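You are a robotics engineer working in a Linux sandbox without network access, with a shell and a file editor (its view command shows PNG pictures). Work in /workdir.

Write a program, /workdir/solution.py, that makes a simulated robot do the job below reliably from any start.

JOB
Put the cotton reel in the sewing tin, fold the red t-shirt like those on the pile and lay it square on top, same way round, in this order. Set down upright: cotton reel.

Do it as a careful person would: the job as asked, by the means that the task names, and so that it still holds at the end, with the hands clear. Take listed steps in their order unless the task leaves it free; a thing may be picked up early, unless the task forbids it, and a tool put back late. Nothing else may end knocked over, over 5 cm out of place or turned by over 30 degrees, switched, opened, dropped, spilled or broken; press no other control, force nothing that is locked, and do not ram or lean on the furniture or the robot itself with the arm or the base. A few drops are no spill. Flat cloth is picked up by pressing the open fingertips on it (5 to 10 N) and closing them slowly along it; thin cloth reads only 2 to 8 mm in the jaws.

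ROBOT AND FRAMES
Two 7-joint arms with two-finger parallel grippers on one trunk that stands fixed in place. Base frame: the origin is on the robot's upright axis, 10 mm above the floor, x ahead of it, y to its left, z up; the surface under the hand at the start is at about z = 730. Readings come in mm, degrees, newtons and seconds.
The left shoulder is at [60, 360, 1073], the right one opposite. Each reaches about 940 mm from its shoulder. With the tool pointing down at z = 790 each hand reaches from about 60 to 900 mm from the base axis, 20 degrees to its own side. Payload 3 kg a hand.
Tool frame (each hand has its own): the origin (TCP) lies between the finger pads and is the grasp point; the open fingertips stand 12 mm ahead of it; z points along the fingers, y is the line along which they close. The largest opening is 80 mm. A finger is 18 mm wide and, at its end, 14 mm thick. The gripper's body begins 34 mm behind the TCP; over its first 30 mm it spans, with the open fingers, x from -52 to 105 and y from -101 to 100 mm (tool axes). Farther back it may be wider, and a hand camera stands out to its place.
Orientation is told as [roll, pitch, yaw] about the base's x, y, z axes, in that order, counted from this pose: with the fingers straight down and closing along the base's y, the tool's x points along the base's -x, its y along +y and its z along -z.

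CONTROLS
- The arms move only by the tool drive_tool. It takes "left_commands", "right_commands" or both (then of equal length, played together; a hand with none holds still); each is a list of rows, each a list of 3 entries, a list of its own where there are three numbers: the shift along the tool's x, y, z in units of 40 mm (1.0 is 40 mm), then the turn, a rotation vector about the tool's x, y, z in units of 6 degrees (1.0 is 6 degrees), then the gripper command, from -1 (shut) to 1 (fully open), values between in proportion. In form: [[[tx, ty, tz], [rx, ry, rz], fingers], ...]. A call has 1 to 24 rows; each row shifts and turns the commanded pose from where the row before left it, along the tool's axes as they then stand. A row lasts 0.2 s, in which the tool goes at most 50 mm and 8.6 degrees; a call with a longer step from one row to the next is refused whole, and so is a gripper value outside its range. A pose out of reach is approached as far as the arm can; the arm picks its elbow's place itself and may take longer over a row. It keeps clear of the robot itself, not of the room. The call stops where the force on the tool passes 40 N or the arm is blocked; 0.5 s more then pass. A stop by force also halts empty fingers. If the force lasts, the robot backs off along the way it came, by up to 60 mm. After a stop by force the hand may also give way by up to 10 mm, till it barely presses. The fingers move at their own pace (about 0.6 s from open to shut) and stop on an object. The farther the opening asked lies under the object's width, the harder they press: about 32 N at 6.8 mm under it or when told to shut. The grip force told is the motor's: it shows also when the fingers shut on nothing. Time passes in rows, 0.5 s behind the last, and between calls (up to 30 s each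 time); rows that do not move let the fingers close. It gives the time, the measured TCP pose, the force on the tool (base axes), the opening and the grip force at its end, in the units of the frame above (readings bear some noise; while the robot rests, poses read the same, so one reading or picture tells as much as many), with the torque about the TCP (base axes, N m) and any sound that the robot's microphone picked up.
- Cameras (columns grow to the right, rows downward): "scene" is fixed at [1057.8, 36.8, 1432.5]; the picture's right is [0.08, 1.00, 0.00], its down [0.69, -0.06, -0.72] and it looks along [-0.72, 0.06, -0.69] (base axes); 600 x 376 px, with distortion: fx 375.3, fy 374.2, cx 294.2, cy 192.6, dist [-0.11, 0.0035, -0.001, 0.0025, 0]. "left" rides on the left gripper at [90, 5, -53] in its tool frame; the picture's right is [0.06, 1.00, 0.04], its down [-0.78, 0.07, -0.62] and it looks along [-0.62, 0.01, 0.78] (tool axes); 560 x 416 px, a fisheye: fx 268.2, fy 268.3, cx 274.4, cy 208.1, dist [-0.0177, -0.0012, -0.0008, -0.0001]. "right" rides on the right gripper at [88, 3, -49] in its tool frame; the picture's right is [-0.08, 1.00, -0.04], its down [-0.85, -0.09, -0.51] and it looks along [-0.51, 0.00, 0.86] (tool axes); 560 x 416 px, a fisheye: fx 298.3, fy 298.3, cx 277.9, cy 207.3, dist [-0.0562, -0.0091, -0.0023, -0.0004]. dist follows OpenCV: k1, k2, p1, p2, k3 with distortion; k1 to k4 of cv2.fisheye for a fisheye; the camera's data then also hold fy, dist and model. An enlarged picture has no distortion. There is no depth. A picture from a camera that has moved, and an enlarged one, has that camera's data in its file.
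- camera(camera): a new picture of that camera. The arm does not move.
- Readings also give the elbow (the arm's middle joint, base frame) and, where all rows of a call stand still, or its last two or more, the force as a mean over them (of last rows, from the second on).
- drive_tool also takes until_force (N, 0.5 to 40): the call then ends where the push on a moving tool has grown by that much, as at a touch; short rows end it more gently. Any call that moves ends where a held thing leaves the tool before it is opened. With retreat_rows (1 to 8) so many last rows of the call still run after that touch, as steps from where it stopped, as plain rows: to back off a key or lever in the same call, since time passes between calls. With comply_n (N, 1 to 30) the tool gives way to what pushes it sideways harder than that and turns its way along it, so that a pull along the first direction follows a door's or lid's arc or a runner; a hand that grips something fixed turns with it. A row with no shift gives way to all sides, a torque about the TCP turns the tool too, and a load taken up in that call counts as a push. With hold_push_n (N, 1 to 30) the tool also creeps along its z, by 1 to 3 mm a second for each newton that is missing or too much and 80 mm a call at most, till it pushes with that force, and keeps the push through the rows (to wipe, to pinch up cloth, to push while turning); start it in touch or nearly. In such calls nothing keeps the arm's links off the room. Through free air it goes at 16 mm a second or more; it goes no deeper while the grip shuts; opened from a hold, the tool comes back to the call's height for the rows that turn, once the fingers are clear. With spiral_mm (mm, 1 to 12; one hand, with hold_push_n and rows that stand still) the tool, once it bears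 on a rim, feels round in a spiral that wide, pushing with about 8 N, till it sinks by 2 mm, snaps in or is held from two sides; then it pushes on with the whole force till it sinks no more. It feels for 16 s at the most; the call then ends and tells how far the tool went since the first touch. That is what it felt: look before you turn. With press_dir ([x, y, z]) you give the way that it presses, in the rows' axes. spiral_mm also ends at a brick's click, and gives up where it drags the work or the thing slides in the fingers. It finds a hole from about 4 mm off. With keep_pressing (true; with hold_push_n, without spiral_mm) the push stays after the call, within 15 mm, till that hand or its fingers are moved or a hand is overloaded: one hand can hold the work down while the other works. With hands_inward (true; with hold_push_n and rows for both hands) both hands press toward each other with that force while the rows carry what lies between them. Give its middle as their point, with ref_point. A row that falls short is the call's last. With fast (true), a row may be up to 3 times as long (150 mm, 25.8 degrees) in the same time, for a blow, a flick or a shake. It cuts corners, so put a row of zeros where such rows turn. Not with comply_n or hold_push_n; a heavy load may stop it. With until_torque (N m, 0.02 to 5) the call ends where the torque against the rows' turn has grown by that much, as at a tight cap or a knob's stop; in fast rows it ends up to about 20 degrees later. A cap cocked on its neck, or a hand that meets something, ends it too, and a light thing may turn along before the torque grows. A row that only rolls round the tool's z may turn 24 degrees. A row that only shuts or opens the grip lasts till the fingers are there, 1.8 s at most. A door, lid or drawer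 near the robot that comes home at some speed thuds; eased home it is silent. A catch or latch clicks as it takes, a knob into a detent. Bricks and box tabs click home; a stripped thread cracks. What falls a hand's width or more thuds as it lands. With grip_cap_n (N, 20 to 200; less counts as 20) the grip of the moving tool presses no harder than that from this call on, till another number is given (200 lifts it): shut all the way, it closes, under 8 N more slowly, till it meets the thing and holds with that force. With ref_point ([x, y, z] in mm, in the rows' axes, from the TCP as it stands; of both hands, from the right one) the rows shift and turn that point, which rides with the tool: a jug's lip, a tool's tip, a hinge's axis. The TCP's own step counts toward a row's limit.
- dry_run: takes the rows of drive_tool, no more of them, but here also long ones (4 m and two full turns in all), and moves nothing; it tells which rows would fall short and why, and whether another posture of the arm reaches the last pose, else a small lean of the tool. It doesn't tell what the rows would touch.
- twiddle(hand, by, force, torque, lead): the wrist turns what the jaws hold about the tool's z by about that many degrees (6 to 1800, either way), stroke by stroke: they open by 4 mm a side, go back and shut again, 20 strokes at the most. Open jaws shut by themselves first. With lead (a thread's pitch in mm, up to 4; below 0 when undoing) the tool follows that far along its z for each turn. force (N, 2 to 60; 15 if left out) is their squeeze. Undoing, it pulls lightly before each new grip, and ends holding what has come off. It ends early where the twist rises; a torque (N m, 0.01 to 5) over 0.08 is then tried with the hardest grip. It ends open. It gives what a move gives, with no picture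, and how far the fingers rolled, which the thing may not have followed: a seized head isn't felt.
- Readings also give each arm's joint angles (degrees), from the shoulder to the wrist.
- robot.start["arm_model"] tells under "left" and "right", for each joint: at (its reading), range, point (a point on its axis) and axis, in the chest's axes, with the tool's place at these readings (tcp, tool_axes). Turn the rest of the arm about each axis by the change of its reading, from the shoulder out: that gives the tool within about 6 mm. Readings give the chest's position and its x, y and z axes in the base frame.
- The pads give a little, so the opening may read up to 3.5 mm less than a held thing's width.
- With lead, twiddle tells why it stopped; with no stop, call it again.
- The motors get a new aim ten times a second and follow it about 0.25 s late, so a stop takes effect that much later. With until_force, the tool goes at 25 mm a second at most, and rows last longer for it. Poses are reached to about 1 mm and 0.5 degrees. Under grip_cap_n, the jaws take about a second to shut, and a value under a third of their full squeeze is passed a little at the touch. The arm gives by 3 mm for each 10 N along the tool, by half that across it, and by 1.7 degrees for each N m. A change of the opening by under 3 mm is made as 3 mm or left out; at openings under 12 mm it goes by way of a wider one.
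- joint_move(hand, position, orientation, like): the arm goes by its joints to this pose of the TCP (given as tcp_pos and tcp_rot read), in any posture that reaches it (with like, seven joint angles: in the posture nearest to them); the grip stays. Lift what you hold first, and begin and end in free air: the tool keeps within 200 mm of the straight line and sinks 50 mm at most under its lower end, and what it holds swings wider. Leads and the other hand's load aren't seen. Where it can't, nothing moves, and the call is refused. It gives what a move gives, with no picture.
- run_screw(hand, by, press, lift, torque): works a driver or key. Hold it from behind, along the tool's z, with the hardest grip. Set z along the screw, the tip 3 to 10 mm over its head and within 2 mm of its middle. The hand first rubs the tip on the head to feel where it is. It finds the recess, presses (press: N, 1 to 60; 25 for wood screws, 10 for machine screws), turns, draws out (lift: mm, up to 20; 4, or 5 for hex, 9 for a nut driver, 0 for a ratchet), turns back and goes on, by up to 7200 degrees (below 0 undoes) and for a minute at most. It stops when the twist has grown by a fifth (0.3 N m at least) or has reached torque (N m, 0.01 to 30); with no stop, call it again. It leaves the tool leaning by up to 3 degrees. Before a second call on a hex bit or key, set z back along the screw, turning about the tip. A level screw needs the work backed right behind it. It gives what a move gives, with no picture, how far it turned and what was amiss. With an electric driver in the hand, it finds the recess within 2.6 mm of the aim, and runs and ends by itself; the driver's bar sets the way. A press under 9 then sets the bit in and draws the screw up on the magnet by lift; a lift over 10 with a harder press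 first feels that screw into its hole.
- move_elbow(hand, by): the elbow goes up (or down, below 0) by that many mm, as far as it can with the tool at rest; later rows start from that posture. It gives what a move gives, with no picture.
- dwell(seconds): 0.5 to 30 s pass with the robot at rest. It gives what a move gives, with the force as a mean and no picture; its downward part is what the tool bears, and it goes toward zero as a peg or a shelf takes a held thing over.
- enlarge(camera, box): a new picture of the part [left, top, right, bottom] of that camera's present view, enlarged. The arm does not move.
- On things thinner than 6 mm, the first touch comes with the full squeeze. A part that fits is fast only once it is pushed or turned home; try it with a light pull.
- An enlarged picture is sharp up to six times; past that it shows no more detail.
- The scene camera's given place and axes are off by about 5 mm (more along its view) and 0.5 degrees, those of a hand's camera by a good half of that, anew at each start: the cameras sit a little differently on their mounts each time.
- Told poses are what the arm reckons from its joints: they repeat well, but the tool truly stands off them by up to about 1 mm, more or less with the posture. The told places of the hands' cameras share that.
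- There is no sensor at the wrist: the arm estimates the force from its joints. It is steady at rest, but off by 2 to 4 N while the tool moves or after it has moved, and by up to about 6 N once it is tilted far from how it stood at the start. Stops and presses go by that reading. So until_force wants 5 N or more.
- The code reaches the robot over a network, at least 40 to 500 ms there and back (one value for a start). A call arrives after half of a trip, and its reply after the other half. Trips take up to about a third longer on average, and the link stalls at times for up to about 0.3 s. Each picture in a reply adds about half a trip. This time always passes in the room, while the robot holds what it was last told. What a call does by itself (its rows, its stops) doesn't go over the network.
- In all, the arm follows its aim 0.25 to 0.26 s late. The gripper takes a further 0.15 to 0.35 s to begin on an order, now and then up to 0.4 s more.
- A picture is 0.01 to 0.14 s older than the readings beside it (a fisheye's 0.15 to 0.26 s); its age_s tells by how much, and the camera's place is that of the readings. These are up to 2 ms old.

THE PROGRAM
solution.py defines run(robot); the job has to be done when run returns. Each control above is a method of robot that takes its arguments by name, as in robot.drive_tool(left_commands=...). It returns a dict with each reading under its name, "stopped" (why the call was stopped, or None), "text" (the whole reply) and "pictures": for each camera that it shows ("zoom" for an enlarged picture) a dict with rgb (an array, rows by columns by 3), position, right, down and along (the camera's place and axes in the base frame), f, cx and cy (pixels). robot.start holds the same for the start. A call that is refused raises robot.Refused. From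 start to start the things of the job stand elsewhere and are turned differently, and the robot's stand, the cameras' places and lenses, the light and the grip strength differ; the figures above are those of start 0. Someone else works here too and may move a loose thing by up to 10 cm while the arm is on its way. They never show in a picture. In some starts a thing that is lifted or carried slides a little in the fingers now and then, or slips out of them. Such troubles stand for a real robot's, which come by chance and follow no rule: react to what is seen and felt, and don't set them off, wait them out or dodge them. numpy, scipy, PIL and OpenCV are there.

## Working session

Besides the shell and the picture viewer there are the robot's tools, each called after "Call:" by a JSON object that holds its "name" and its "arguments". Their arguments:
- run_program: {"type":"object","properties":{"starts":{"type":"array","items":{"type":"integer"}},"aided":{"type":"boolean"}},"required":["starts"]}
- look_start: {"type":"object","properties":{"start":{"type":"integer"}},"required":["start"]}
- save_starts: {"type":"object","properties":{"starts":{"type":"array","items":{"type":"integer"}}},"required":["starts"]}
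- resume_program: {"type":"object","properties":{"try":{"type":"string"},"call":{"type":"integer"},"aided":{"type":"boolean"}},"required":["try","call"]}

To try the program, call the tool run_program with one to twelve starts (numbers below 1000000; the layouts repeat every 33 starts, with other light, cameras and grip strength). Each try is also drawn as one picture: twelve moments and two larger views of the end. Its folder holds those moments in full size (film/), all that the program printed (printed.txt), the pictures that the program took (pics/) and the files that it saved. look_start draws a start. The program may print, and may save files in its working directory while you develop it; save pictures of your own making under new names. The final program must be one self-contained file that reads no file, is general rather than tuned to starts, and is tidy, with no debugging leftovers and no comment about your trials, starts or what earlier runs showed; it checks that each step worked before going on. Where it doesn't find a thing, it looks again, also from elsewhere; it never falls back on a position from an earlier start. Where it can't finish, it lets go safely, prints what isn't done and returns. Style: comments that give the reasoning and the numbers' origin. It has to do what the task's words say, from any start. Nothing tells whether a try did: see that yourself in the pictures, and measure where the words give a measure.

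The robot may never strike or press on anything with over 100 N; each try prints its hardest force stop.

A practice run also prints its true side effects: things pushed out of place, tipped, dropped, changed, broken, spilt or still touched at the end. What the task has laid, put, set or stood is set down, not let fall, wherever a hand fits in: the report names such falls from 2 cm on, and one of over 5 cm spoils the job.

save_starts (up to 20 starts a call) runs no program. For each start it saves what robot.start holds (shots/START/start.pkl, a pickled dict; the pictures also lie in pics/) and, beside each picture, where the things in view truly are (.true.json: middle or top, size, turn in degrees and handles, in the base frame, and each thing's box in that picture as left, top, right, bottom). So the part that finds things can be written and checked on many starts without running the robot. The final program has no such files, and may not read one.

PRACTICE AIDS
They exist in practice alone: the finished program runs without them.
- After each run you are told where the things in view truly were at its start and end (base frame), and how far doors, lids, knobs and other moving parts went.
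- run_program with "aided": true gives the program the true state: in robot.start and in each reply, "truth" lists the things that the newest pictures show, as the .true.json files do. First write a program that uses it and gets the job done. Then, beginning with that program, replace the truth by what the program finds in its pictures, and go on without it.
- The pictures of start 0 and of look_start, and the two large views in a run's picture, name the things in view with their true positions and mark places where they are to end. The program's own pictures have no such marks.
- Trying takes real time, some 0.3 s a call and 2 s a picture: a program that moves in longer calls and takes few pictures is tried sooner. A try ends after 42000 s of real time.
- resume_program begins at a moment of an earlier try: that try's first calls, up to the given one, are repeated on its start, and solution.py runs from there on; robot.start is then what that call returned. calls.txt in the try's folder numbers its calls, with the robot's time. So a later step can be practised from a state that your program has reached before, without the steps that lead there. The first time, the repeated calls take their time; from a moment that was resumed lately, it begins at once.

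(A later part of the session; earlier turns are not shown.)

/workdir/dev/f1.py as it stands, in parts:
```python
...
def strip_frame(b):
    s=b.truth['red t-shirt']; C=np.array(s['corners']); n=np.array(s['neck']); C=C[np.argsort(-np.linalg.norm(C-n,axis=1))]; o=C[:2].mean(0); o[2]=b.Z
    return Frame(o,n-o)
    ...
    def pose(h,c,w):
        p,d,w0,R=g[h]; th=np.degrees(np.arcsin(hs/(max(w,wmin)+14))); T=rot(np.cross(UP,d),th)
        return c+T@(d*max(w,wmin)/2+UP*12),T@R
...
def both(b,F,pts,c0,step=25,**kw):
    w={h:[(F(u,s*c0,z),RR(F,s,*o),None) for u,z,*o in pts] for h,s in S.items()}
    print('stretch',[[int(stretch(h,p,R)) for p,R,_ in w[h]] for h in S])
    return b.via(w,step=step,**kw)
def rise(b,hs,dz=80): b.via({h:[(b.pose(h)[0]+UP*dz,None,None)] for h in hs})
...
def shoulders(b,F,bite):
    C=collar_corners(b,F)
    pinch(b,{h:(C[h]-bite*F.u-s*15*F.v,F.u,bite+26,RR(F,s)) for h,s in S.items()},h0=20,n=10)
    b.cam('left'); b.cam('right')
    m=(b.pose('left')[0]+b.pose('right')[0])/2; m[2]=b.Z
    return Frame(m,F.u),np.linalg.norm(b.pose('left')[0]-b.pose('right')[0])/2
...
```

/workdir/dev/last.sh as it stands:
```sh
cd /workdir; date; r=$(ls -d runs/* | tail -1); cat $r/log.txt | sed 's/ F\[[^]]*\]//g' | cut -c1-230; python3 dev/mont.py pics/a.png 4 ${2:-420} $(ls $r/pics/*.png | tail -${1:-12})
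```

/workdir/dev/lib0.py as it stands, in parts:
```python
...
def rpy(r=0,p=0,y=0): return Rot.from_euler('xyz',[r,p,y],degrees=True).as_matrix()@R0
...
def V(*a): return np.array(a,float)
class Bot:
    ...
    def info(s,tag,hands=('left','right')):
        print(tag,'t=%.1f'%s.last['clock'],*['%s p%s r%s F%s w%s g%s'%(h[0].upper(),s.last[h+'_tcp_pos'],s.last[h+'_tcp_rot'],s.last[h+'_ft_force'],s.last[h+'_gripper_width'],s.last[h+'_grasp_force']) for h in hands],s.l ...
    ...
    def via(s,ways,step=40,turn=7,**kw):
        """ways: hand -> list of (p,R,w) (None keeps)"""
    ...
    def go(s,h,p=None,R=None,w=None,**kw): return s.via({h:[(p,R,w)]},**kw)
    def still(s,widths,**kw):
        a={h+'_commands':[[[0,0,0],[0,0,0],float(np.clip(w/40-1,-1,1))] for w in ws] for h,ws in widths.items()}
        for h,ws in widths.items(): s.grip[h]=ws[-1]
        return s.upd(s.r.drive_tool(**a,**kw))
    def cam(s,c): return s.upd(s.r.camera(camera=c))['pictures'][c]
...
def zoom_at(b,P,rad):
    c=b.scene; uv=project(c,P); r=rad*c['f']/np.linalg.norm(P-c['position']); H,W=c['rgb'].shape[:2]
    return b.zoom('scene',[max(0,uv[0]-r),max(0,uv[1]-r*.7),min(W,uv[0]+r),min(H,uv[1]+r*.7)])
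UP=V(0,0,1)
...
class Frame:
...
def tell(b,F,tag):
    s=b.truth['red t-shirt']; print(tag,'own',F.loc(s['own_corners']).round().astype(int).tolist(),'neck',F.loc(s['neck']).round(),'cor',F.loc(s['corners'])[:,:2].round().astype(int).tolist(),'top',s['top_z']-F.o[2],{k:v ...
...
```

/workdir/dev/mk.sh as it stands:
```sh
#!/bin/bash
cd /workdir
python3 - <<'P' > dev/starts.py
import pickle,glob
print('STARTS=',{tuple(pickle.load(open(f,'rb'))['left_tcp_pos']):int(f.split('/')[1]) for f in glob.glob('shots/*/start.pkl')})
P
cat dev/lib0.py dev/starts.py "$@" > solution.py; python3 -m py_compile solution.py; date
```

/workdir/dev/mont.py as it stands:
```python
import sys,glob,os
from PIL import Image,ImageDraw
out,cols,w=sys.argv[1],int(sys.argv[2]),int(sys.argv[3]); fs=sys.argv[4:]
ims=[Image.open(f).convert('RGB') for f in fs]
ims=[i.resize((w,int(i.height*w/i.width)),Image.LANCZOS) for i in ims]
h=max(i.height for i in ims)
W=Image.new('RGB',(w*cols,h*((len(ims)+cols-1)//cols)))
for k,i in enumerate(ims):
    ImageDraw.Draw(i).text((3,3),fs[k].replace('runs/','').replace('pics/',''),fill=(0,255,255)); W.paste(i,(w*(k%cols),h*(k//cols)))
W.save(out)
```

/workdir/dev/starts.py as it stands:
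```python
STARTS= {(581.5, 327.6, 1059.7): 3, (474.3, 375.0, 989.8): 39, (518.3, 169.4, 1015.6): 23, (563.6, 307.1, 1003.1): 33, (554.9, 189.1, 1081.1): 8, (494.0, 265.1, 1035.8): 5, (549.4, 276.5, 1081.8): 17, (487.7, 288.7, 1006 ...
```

Call:
{"name": "run_program", "arguments": {"starts": [2,31,1,35,34], "aided": true}}

```text
start 2: the program ran to its end; ended at 140 s after 60 calls; force stops 0; side effects: none; picture: runs/013_start2/film.png
truly, at the start (base frame, mm): cotton reel middle [467.0, -39.0, 757.0], turned 13.0 degrees; sewing tin top [766.0, -201.0, 738.0], turned 34.0 degrees; red t-shirt middle [571.0, 245.0, 737.0], its own corners (two of the hem, then the upper outer ends) [[368.0, 1.0, 736.0], [272.0, 352.0, 737.0], [621.0, 543.0, 737.0], [766.0, 14.0, 737.0]], the middle of its top edge [787.0, 304.0, 736.0], 100% lying open; folded red t-shirt middle [491.0, -264.0, 786.0], turned -76.0 degrees; folded red t-shirt middle [491.0, -259.0, 765.0], turned -74.0 degrees; folded red t-shirt middle [500.0, -265.0, 745.0], turned -77.0 degrees; sewing tin middle [766.0, -201.0, 757.0], turned 34.0 degrees
truly, at the end (base frame, mm): cotton reel middle [767.0, -205.0, 760.0], turned 14.0 degrees; sewing tin top [766.0, -201.0, 738.0], turned 34.0 degrees; red t-shirt middle [518.0, -297.0, 805.0], its own corners (two of the hem, then the upper outer ends) [[336.0, -165.0, 744.0], [497.0, -131.0, 796.0], [496.0, -277.0, 807.0], [468.0, -297.0, 805.0]], the middle of its top edge [626.0, -322.0, 829.0], 37% lying open; folded red t-shirt middle [491.0, -264.0, 786.0], turned -76.0 degrees; folded red t-shirt middle [491.0, -259.0, 765.0], turned -74.0 degrees; folded red t-shirt middle [500.0, -265.0, 745.0], turned -77.0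 degrees; sewing tin middle [766.0, -201.0, 757.0], turned 34.0 degrees

start 31: the program crashed; ended at 105 s after 43 calls; force stops 0; side effects: none; picture: runs/013_start31/film.png
truly, at the start (base frame, mm): cotton reel middle [347.0, -14.0, 765.0], turned 8.0 degrees; sewing tin top [811.0, -106.0, 746.0], turned 34.0 degrees; red t-shirt middle [575.0, 261.0, 744.0], its own corners (two of the hem, then the upper outer ends) [[359.0, 29.0, 743.0], [283.0, 385.0, 744.0], [641.0, 556.0, 745.0], [756.0, 20.0, 745.0]], the middle of its top edge [794.0, 308.0, 743.0], 100% lying open; folded red t-shirt middle [486.0, -204.0, 794.0], turned -75.0 degrees; folded red t-shirt middle [486.0, -199.0, 773.0], turned -74.0 degrees; folded red t-shirt middle [494.0, -204.0, 752.0], turned -77.0 degrees; sewing tin middle [811.0, -106.0, 766.0], turned 34.0 degrees
truly, at the end (base frame, mm): cotton reel middle [811.0, -106.0, 769.0], turned 8.0 degrees; sewing tin top [811.0, -106.0, 746.0], turned 34.0 degrees; red t-shirt middle [376.0, 100.0, 755.0], its own corners (two of the hem, then the upper outer ends) [[313.0, -52.0, 746.0], [251.0, 117.0, 752.0], [363.0, 134.0, 749.0], [388.0, 42.0, 751.0]], the middle of its top edge [265.0, 77.0, 749.0], 28% lying open; folded red t-shirt middle [486.0, -204.0, 794.0], turned -75.0 degrees; folded red t-shirt middle [486.0, -199.0, 773.0], turned -74.0 degrees; folded red t-shirt middle [494.0, -204.0, 752.0], turned -77.0 degrees
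Traceback (most recent call last):
  File "solution.py", line 228, in run
    F=spin(b,H(hem+150,30),-35)
  File "solution.py", line 203, in spin
    slide(b,{'left':(F(0,0),rpy(0,0,(F.yaw+90)%180-90+20))},{'left':(V(*(to-F.o)[:2],0),dy-25)},h0=35)
    ~~~~~^^^^^^^^^^^^^^^^^^^^^^^^^^^^^^^^^^^^^^^^^^^^^^^^^^^^^^^^^^^^^^^^^^^^^^^^^^^^^^^^^^^^^^^^^^^^^
  File "solution.py", line 134, in slide
    b.via({h:[(b.pose(h)[0]+moves[h][0]*t,rot(UP,moves[h][1]*t)@b.pose(h)[1],80) for t in(.5,1)] for h in g},step=step,turn=turn,hold_push_n=push); b.info('slid',g)
    ~~~~~^^^^^^^^^^^^^^^^^^^^^^^^^^^^^^^^^^^^^^^^^^^^^^^^^^^^^^^^^^^^^^^^^^^^^^^^^^^^^^^^^^^^^^^^^^^^^^^^^^^^^^^^^^^^^^^^^^^^^^^^^^^^^^^^^^^^^^^^^
  File "solution.py", line 55, in via
    return s.play(paths,**kw)
           ~~~~~~^^^^^^^^^^^^
  File "solution.py", line 37, in play
    rep=s.upd(s.r.drive_tool(**a,**kw))
              ~~~~~~~~~~~~~~^^^^^^^^^^
Refused: row 1 steps farther than a row can; nothing moved

start 1: the program ran to its end; ended at 154 s after 59 calls; force stops 0; side effects: none; picture: runs/013_start1/film.png
truly, at the start (base frame, mm): cotton reel middle [342.0, -21.0, 769.0], turned 152.0 degrees; sewing tin top [673.0, -219.0, 749.0], turned -19.0 degrees; red t-shirt middle [579.0, 242.0, 747.0], its own corners (two of the hem, then the upper outer ends) [[337.0, 36.0, 747.0], [303.0, 399.0, 748.0], [680.0, 527.0, 748.0], [730.0, -20.0, 748.0]], the middle of its top edge [802.0, 262.0, 747.0], 100% lying open; folded red t-shirt middle [440.0, -224.0, 797.0], turned -80.0 degrees; folded red t-shirt middle [441.0, -219.0, 776.0], turned -79.0 degrees; sewing tin middle [673.0, -219.0, 770.0], turned -19.0 degrees; folded red t-shirt middle [449.0, -226.0, 755.0],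 turned -82.0 degrees
truly, at the end (base frame, mm): cotton reel middle [674.0, -218.0, 773.0], turned 152.0 degrees; sewing tin top [673.0, -219.0, 749.0], turned -19.0 degrees; red t-shirt middle [383.0, -238.0, 781.0], its own corners (two of the hem, then the upper outer ends) [[245.0, -303.0, 634.0], [231.0, -215.0, 617.0], [455.0, -250.0, 824.0], [453.0, -178.0, 832.0]], the middle of its top edge [546.0, -203.0, 809.0], 35% lying open; folded red t-shirt middle [440.0, -224.0, 797.0], turned -80.0 degrees; folded red t-shirt middle [441.0, -219.0, 776.0], turned -79.0 degrees; folded red t-shirt middle [449.0, -226.0, 755.0], turned -82.0 degrees; sewing tin middle [673.0, -219.0, 770.0], turned -19.0 degrees

start 35: the program ran to its end; ended at 104 s after 55 calls; force stops 8, the hardest at 124 N; side effects: none; picture: runs/013_start35/film.png
truly, at the start (base frame, mm): cotton reel middle [467.0, -39.0, 757.0], turned 13.0 degrees; sewing tin top [766.0, -201.0, 738.0], turned 34.0 degrees; red t-shirt middle [571.0, 245.0, 737.0], its own corners (two of the hem, then the upper outer ends) [[368.0, 1.0, 736.0], [272.0, 352.0, 737.0], [621.0, 543.0, 737.0], [766.0, 14.0, 737.0]], the middle of its top edge [787.0, 304.0, 736.0], 100% lying open; folded red t-shirt middle [491.0, -264.0, 786.0], turned -76.0 degrees; folded red t-shirt middle [491.0, -259.0, 765.0], turned -74.0 degrees; folded red t-shirt middle [500.0, -265.0, 745.0], turned -77.0 degrees; sewing tin middle [766.0, -201.0, 757.0], turned 34.0 degrees
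truly, at the end (base frame, mm): cotton reel middle [766.0, -202.0, 760.0], turned 13.0 degrees; sewing tin top [766.0, -201.0, 738.0], turned 34.0 degrees; red t-shirt middle [553.0, 111.0, 746.0], its own corners (two of the hem, then the upper outer ends) [[358.0, 269.0, 740.0], [442.0, 272.0, 747.0], [628.0, 8.0, 749.0], [630.0, 84.0, 743.0]], the middle of its top edge [714.0, 12.0, 736.0], 43% lying open; folded red t-shirt middle [491.0, -264.0, 786.0], turned -76.0 degrees; folded red t-shirt middle [491.0, -259.0, 765.0], turned -74.0 degrees; folded red t-shirt middle [500.0, -265.0, 745.0], turned -77.0 degrees; sewing tin middle [766.0, -201.0, 757.0], turned 34.0 degrees

start 34: the program ran to its end; ended at 138 s after 56 calls; force stops 2, the hardest at 105 N; side effects: shop pile was pushed out of place; picture: runs/013_start34/film.png
truly, at the start (base frame, mm): cotton reel middle [342.0, -21.0, 769.0], turned 152.0 degrees; sewing tin top [673.0, -219.0, 749.0], turned -19.0 degrees; red t-shirt middle [579.0, 242.0, 747.0], its own corners (two of the hem, then the upper outer ends) [[337.0, 36.0, 747.0], [303.0, 399.0, 748.0], [680.0, 527.0, 748.0], [730.0, -20.0, 748.0]], the middle of its top edge [802.0, 262.0, 747.0], 100% lying open; sewing tin middle [673.0, -219.0, 770.0], turned -19.0 degrees; folded red t-shirt middle [440.0, -224.0, 797.0], turned -80.0 degrees; folded red t-shirt middle [441.0, -219.0, 776.0], turned -79.0 degrees; folded red t-shirt middle [449.0, -226.0, 755.0], turned -82.0 degrees
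truly, at the end (base frame, mm): cotton reel middle [674.0, -221.0, 773.0], turned 152.0 degrees; sewing tin top [673.0, -219.0, 749.0], turned -19.0 degrees; red t-shirt middle [534.0, 133.0, 754.0], its own corners (two of the hem, then the upper outer ends) [[513.0, 330.0, 755.0], [602.0, 307.0, 759.0], [469.0, 78.0, 761.0], [533.0, 35.0, 756.0]], the middle of its top edge [436.0, -21.0, 747.0], 42% lying open; folded red t-shirt middle [443.0, -199.0, 797.0], turned -88.0 degrees; folded red t-shirt middle [428.0, -248.0, 776.0], turned -91.0 degrees; folded red t-shirt middle [434.0, -286.0, 755.0], turned -93.0 degrees; sewing tin middle [673.0, -219.0, 770.0], turned -19.0 degrees
```

```bash
cd /workdir; for i in 2 1 35 34; do echo == $i; grep -E 'SHORT|^fold|back|^up|spun|^strip' runs/013_start$i/log.txt | sed 's/out of reach, approached as far as the arm can//; s/(the readings are from after the stop)//; s/; the commanded.*//' | cut -c1-220 | sed "s/{'lies.*//" | head -9; done; python3 dev/mont.py pics/a.png 4 420 $(ls runs/013_start2/pics/*.png | tail -14 | sed -n '1p;3,5p;7p;10p') $(ls runs/013_start1/pics/*.png | tail -14| sed -n '1p;3,5p;7p;10p')
```

```text
== 2
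SHORT 4 None []
SHORT 4 None []
SHORT 5 None []
strip own [[6, -32, 16], [6, 33, 16], [389, -41, 23], [379, 37, 15]] neck [478.   0.   2.] cor [[471, 106], [-2, 97], [2, -97], [467, -106]] top 27.0 
back 130
back own [[-122, -36, 4], [-100, 29, -31], [263, -38, 23], [252, 39, 15]] neck [354.   4.   2.] cor [[344, 109], [-99, 90], [-112, -98], [343, -102]] top 27.0 
SHORT 6 None []
up own [[-394, -35, 15], [-408, 31, 12], [-37, 9, 52], [-63, 74, 91]] neck [ 37.  60. 108.] cor [[26, 87], [-422, 94], [-383, -101], [70, -8]] top 194.0 
folded own [[-410, -50, 15], [-427, 12, -16], [-292, 45, 5], [-290, 50, 29]] neck [-282.  143.   30.] cor [[-176, 153], [-431, 63], [-389, -113], [-147, 12]] top 60.0 
== 1
SHORT 5 None []
strip own [[2, -39, 14], [3, 35, 15], [375, -34, 22], [377, 46, 14]] neck [478.  -0.   2.] cor [[473, 95], [-2, 98], [2, -98], [466, -104]] top 38.0 
back 105
back own [[-103, -44, 11], [-100, 39, 16], [275, -32, 22], [276, 48, 14]] neck [378.   2.   2.] cor [[372, 98], [-104, 100], [-100, -104], [367, -102]] top 38.0 
SHORT 4 None []
up own [[-451, -40, 13], [-448, 45, 16], [-75, -37, 19], [-73, 49, 14]] neck [26.  3.  2.] cor [[13, 101], [-452, 105], [-450, -102], [11, -100]] top 35.0 
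SHORT 40 None ['left hand : row 5 (row 5: joint 4 at its end (1 is at the shoulder); short by 12.0 mm and 0.0 degrees)']
SHORT 394 None ['left hand : row 1 (row 1: joint 4 at its end (1 is at the shoulder); short by 30.0 mm and 0.0 degrees)']
folded own [[-451, -40, 13], [-448, 45, 16], [-75, -37, 19], [-73, 49, 14]] neck [26.  3.  2.] cor [[13, 101], [-452, 105], [-450, -102], [11, -100]] top 35.0 
== 35
SHORT 4 None []
strip own [[3, -43, 11], [8, 42, 18], [391, -34, 23], [367, 32, 9]] neck [479.  -0.   2.] cor [[473, 103], [-1, 101], [1, -101], [465, -105]] top 40.0 
back 140
SHORT 147 stopped in row 11 (right hand): the force on the tool passed its limit at 50 N  (hand on the other arm)
SHORT 176 stopped in row 5 (right hand): the force on the tool passed its limit at 124 N  (hand on the other arm)
SHORT 314 None ['right hand : row 1 (row 1: the arm would meet the other arm; short by 4.0 mm and 0.0 degrees)', 'the left forearm leant on something, up to 54 N', 'hardest press of base, trunk or arm so far: 117 N']
SHORT 54 stopped in row 2 (left hand): the arm was blocked (hand on the other arm)
spun -44 own [[-239, -39, 6], [-181, 22, 13], [137, -37, 15], [85, 18, 9]] neck [195.  26.   2.] cor [[-174, 98], [-229, -98], [210, -86], [193, 86]] top 46.0 
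SHORT 195 stopped in row 16 (left hand): the force on the tool passed its limit at 58 N  (hand on the other arm)
== 34
SHORT 5 None []
SHORT 5 None []
strip own [[4, -36, 11], [6, 35, 14], [368, -32, 16], [368, 45, 11]] neck [474.  -0.   2.] cor [[-4, 93], [4, -93], [462, -103], [466, 103]] top 25.0 
back 90
SHORT 140 stopped in row 11 (right hand): the force on the tool passed its limit at 59 N  (hand on the other arm)
SHORT 188 stopped in row 5 (right hand): the force on the tool passed its limit at 105 N  (hand on the other arm)
SHORT 358 stopped in row 1 (left hand): the arm was blocked (arm near the other arm)
SHORT 54 stopped in row 2 (left hand): the arm was blocked (arm near the other arm)
spun -107 own [[-185, -50, 10], [-189, 42, 14], [62, -16, 16], [86, 56, 11]] neck [171. -20.   2.] cor [[-157, -97], [168, -80], [196, 80], [-207, 97]] top 47.0 
```

View /workdir/pics/a.png

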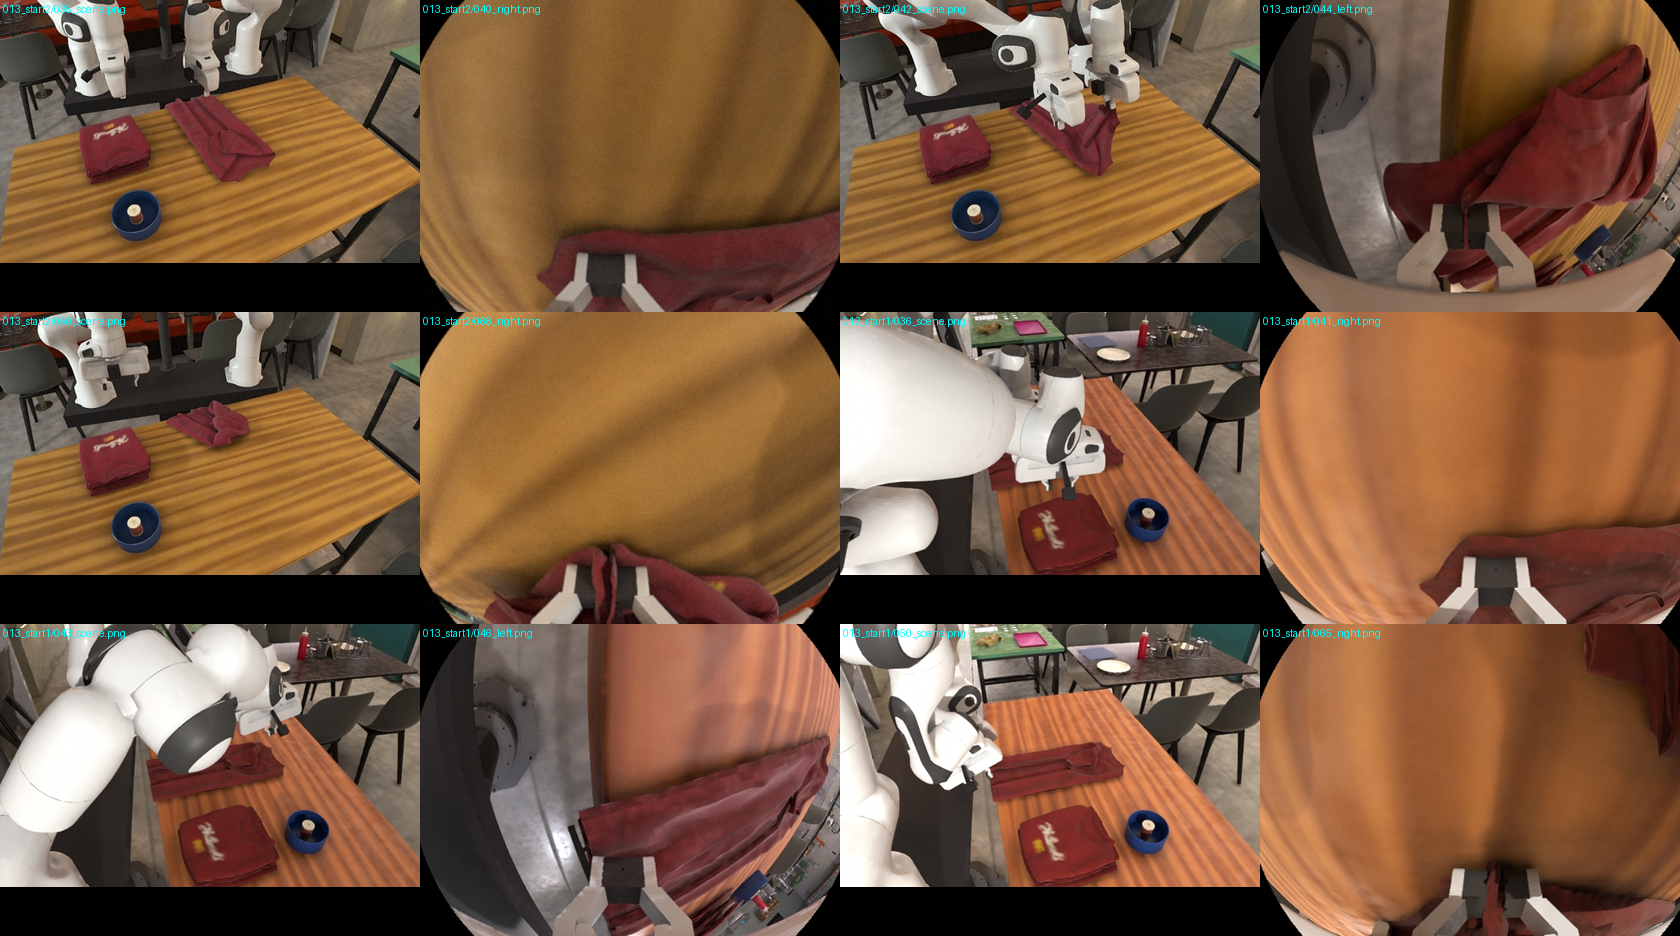

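```bash
cd /workdir; head -5 runs/006_start20/log.txt | cut -c1-220; grep -h -E 'pinched' runs/013_start{2,1,31}/log.txt | sed -E 's/ (F|r)\[[^]]*\]//g'; python3 dev/mont.py pics/a.png 4 420 $(ls runs/013_start31/pics/*.png | tail -6) runs/006_start20/film/0{3,4}*
```

```text
tin t=8.0 R p[630.7, -42.6, 789.4] r[-0.1, 0.0, 0.0] F[0.9, -1.4, 1.6] w30.9 g40.7 
pre t=15.5 R p[317.6, 65.1, 762.7] r[0.0, 0.0, 10.3] F[0.6, -1.2, 1.3] w36.0 g0.0 L p[665.8, 46.6, 764.1] r[-0.4, 0.0, -14.0] F[0.7, 2.0, 6.5] w37.1 g0.1 
pinched t=19.3 R p[314.5, 82.0, 760.3] r[0.1, 0.1, 10.5] F[-0.3, -3.0, 7.6] w1.7 g41.3 L p[670.6, 63.5, 759.7] r[-0.3, -0.2, -13.9] F[-1.2, -2.8, 5.8] w0.0 g0.1 
SHORT 5 None ["left joints allow a turn about the tool's z of: [250.0, -120.0]", "right joints allow a turn about the tool's z of: [120.0, -300.0]"]
end t=24.6 L p[640.7, 239.5, 774.8] r[-23.3, 9.6, 31.9] F[-0.1, 0.4, 1.2] w0.0 g0.0 R p[312.4, 100.7, 774.2] r[-24.9, 0.3, 10.2] F[-0.9, -1.5, 1.8] w1.7 g40.7 
pinched t=20.5 R p[380.5, 27.2, 748.7] w4.2 g21.0 L p[735.9, 39.2, 749.2] w2.8 g10.4 
pinched t=43.9 R p[311.2, 223.3, 749.0] w5.0 g14.0 L p[616.9, 406.9, 749.0] w4.0 g5.4 
pinched t=69.2 R p[677.0, 63.0, 750.6] w0.0 g5.7 L p[629.2, 237.0, 750.9] w2.2 g8.3 
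pinched t=23.6 R p[353.9, 59.9, 759.8] w3.4 g21.2 L p[706.4, 10.0, 759.0] w3.1 g6.1 
pinched t=50.8 R p[327.9, 264.8, 759.9] w2.2 g8.2 L p[659.8, 389.9, 759.0] w5.6 g2.5 
pinched t=79.7 R p[686.9, 54.0, 761.7] w0.0 g16.4 L p[675.1, 221.9, 760.9] w0.0 g0.1 
pinched t=23.4 R p[372.0, 54.2, 756.4] w0.0 g1.1 L p[729.0, 48.5, 756.7] w3.0 g7.8 
pinched t=49.8 R p[320.2, 280.5, 756.4] w2.5 g8.6 L p[642.8, 434.5, 756.5] w3.5 g5.2 
pinched t=78.5 R p[633.2, 68.8, 758.4] w6.0 g4.2 L p[608.0, 246.6, 758.7] w5.2 g7.0 
```

View /workdir/pics/a.png

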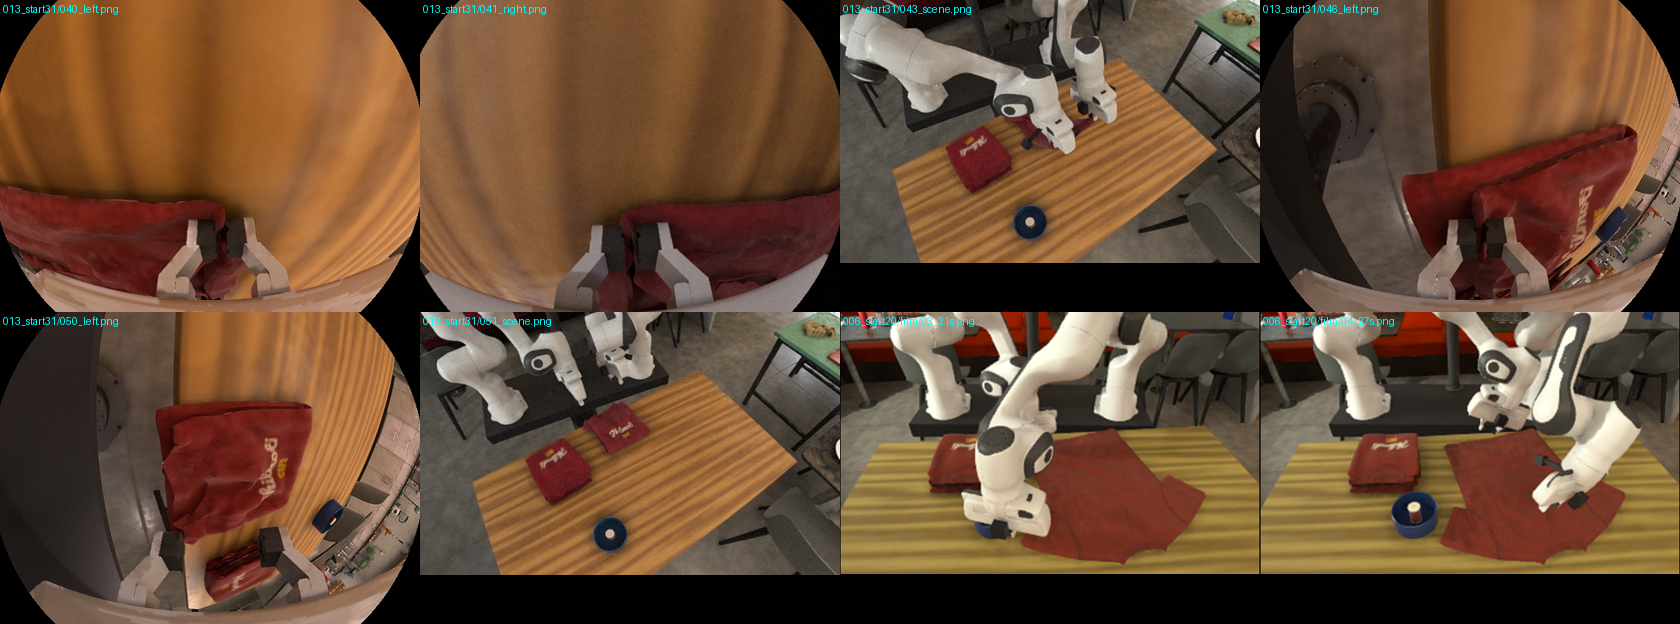

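```bash
cd /workdir; cat > dev/e9.py <<'EOF'
def run(robot):
    b=Bot(robot); t0=time.time()
    b.scene=b.cam('scene'); b.Z=734
    G=Frame(V(491,-264,796),V(np.cos(.244),np.sin(.244),0)); c0=92
    both(b,G,[(-60,250,0,12,-30),(100,250,0,12,-38),(100,180,0,12,-38),(50,165,10,12,-38),(-20,100,15,10,-38)],c0,step=20); b.cam('left')
    both(b,G,[(-70,50,10,8,-38),(-95,20,0,6,-38)],c0,step=20); b.cam('left'); tell(b,G,'laid'); b.info('laid')
    b.still({h:[78] for h in S}); b.cam('left'); rise(b,S,60)
    b.via({'left':[(V(500,200,1000),rpy(0,0,-45),80)]}); b.via({'right':[(G(0,0,200),rpy(0,22,G.yaw),80)]}); b.cam('right'); zoom_at(b,G(0,0,0),220); tell(b,G,'end')
EOF
dev/mk.sh dev/f1.py dev/e9.py
```

```text
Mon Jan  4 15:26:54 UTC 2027
```

Call:
{"name": "resume_program", "arguments": {"try": "runs/009_start2", "call": 54, "aided": true}}

```text
start 2: the program ran to its end; ended at 132 s after 13 calls; force stops 0; side effects: none; picture: runs/014_start2/film.png
truly, at the start (base frame, mm): cotton reel middle [467.0, -39.0, 757.0], turned 13.0 degrees; sewing tin top [766.0, -201.0, 738.0], turned 34.0 degrees; red t-shirt middle [571.0, 245.0, 737.0], its own corners (two of the hem, then the upper outer ends) [[368.0, 1.0, 736.0], [272.0, 352.0, 737.0], [621.0, 543.0, 737.0], [766.0, 14.0, 737.0]], the middle of its top edge [787.0, 304.0, 736.0], 100% lying open; folded red t-shirt middle [491.0, -264.0, 786.0], turned -76.0 degrees; folded red t-shirt middle [491.0, -259.0, 765.0], turned -74.0 degrees; folded red t-shirt middle [500.0, -265.0, 745.0], turned -77.0 degrees; sewing tin middle [766.0, -201.0, 757.0], turned 34.0 degrees
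truly, at the end (base frame, mm): cotton reel middle [767.0, -202.0, 760.0], turned 13.0 degrees; sewing tin top [766.0, -201.0, 738.0], turned 34.0 degrees; red t-shirt middle [479.0, -267.0, 810.0], its own corners (two of the hem, then the upper outer ends) [[363.0, -243.0, 812.0], [391.0, -342.0, 815.0], [435.0, -232.0, 812.0], [453.0, -291.0, 808.0]], the middle of its top edge [399.0, -306.0, 798.0], 26% lying open; folded red t-shirt middle [491.0, -264.0, 786.0], turned -76.0 degrees; folded red t-shirt middle [491.0, -259.0, 765.0], turned -74.0 degrees; folded red t-shirt middle [500.0, -265.0, 745.0], turned -77.0 degrees; sewing tin middle [766.0, -201.0, 757.0], turned 34.0 degrees
```

```bash
bash /workdir/dev/last.sh 4; cd /workdir; grep -n camera runs/013_start1/calls.txt | head -4
```

```text
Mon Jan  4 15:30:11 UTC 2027
stretch [[344, 475, 455, 442, 387], [546, 610, 596, 587, 564]]
stretch [[322, 271], [545, 537]]
laid own [[-110, 61, 16], [-103, -65, 15], [-46, 43, 20], [-43, -17, 12]] neck [-92. -19.   3.] cor [[90, 102], [-110, 107], [-111, -110], [90, -115]] top 56.0 {'lies_open': 0.24}
laid t=123.0 L p[376.2, -197.7, 817.7] r[-0.2, -6.0, -38.0] w4.8 g20.6 R p[421.1, -376.3, 816.4] r[0.3, -5.8, 66.0] w7.5 g19.5 
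end own [[-119, 51, 16], [-116, -52, 19], [-47, 45, 16], [-43, -17, 12]] neck [-99. -19.   2.] cor [[93, 104], [-121, 101], [-111, -112], [93, -114]] top 46.0 {'lies_open': 0.26}
15:15 41.6 s camera
20:20 57.3 s camera
26:26 71.6 s camera
29:29 80.2 s camera
```

View /workdir/pics/a.png

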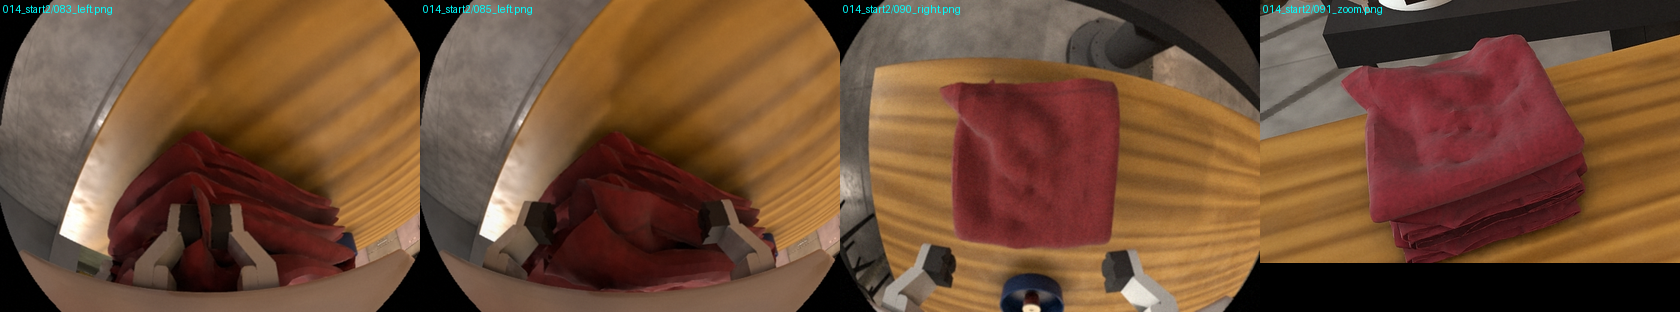

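```bash
cd /workdir; cat > dev/e10.py <<'EOF'
def run(robot):
    b=Bot(robot); t0=time.time()
    b.scene=b.cam('scene'); b.Z=745
    G=Frame(V(440,-224,807),V(np.cos(.175),np.sin(.175),0)); F=strip_frame(b)
    b.go('left',F(460,110,130))
    H,c0=shoulders(b,F,30)
    both(b,H,[(-15,70,0,5),(-100,190,-15,12),(-180,280,-30,15),(-200,545,-40,15)],c0); b.cam('scene'); tell(b,H,'hang')
    both(b,G,[(-120,485,-30,15)],c0); b.cam('scene'); tell(b,G,'hang')
    both(b,G,[(-135,440,-30,15),(-85,430,-30,15),(0,345,-30,15)],c0); b.cam('scene'); tell(b,G,'touch')
    both(b,G,[(110,235,-25,12)],c0); b.cam('scene'); tell(b,G,'half')
    both(b,G,[(110,215,-25,12),(40,170,-25,12),(-40,100,-30,12),(-85,55,-35,12),(-105,35,-35,12)],c0); b.cam('left'); tell(b,G,'laid')
    b.via({h:[(None,None,40),(b.pose(h)[0]-G.u*25+UP*5,None,None),(b.pose(h)[0]-G.u*25+UP*60,None,None)] for h in S},step=15)
    b.via({'left':[(V(500,200,1000),rpy(0,0,-45),80)]}); b.via({'right':[(G(0,0,200),rpy(0,22,G.yaw),80)]}); b.cam('right'); zoom_at(b,G(0,0,0),220); tell(b,G,'end')
EOF
dev/mk.sh dev/f1.py dev/e10.py
```

```text
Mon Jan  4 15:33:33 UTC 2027
```

Call:
{"name": "resume_program", "arguments": {"try": "runs/013_start1", "call": 26, "aided": true}}

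```text
start 1: the program ran to its end; ended at 120 s after 22 calls; force stops 0; side effects: none; picture: runs/015_start1/film.png
truly, at the start (base frame, mm): cotton reel middle [342.0, -21.0, 769.0], turned 152.0 degrees; sewing tin top [673.0, -219.0, 749.0], turned -19.0 degrees; red t-shirt middle [579.0, 242.0, 747.0], its own corners (two of the hem, then the upper outer ends) [[337.0, 36.0, 747.0], [303.0, 399.0, 748.0], [680.0, 527.0, 748.0], [730.0, -20.0, 748.0]], the middle of its top edge [802.0, 262.0, 747.0], 100% lying open; folded red t-shirt middle [440.0, -224.0, 797.0], turned -80.0 degrees; folded red t-shirt middle [441.0, -219.0, 776.0], turned -79.0 degrees; sewing tin middle [673.0, -219.0, 770.0], turned -19.0 degrees; folded red t-shirt middle [449.0, -226.0, 755.0], turned -82.0 degrees
truly, at the end (base frame, mm): cotton reel middle [674.0, -218.0, 773.0], turned 152.0 degrees; sewing tin top [673.0, -219.0, 749.0], turned -19.0 degrees; red t-shirt middle [429.0, -224.0, 821.0], its own corners (two of the hem, then the upper outer ends) [[297.0, -270.0, 758.0], [273.0, -202.0, 780.0], [459.0, -149.0, 818.0], [455.0, -289.0, 817.0]], the middle of its top edge [352.0, -245.0, 828.0], 26% lying open; folded red t-shirt middle [440.0, -224.0, 797.0], turned -80.0 degrees; folded red t-shirt middle [441.0, -219.0, 776.0], turned -79.0 degrees; folded red t-shirt middle [449.0, -226.0, 755.0], turned -82.0 degrees; sewing tin middle [673.0, -219.0, 770.0], turned -19.0 degrees
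```

```bash
bash /workdir/dev/last.sh 8 450
```

```text
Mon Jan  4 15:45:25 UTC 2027
pre t=78.5 R p[700.5, 55.2, 765.8] r[0.0, -0.2, 96.5] w56.0 g0.0 L p[687.5, 224.2, 764.1] r[-0.1, -0.2, -83.5] w55.6 g0.0 
pinched t=83.0 R p[674.2, 52.4, 761.7] r[-0.4, -0.4, 96.4] w5.0 g4.4 L p[661.4, 219.8, 761.2] r[0.6, -0.2, -83.5] w4.7 g3.8 
stretch [[635, 505, 409, 485], [509, 374, 273, 386]]
hang own [[-202, -12, 91], [-199, 32, 82], [-226, 88, 394], [-253, -84, 412]] neck [-181.   -5.  541.] cor [[-228, 89], [-253, -84], [-175, -89], [-170, 87]] top 562.0 {'lies_open': 0.08}
stretch [[369], [556]]
hang own [[-122, -14, 28], [-123, 25, 20], [-150, 90, 334], [-176, -85, 353]] neck [-99.  -4. 477.] cor [[-91, 87], [-151, 93], [-176, -85], [-89, -81]] top 500.0 {'lies_open': 0.08}
stretch [[322, 330, 311], [527, 526, 501]]
touch own [[-146, -18, -55], [-155, 52, -37], [-39, 90, 195], [-58, -92, 214]] neck [ 16.  -5. 339.] cor [[16, 94], [-137, 92], [-141, -79], [18, -88]] top 360.0 {'lies_open': 0.18}
stretch [[365], [526]]
half own [[-149, -20, -50], [-161, 51, -27], [58, 88, 89], [41, -92, 110]] neck [128.  -5. 229.] cor [[129, 91], [-137, 91], [-146, -81], [118, -98]] top 248.0 {'lies_open': 0.29}
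stretch [[359, 281, 186, 153, 148], [522, 483, 447, 439, 439]]
SHORT 71 None ['right hand out of reach, approached as far as the arm can: row 12 (row 12: joint 4, 6 at its end (1 is at the shoulder); short by 21.0 mm and 2.0 degrees)']
laid own [[-150, -20, -48], [-161, 50, -26], [31, 71, 11], [3, -67, 10]] neck [-50.  -1.  84.] cor [[95, 98], [-137, 91], [-147, -81], [82, -92]] top 103.0 {'lies_open': 0.25}
SHORT 61 None ['right hand out of reach, approached as far as the arm can: row 2 (row 2: joint 4, 6 at its end (1 is at the shoulder); short by 8.0 mm and 0.0 degrees)']
SHORT 85 None ['right hand out of reach, approached as far as the arm can: row 8 (row 8: joint 5, 6, 7 at its end (1 is at the shoulder); short by 8.0 mm and 7.0 degrees)']
end own [[-149, -20, -49], [-161, 51, -27], [32, 71, 11], [3, -67, 10]] neck [-90.  -5.  21.] cor [[95, 98], [-137, 91], [-147, -82], [83, -92]] top 41.0 {'lies_open': 0.26}
```

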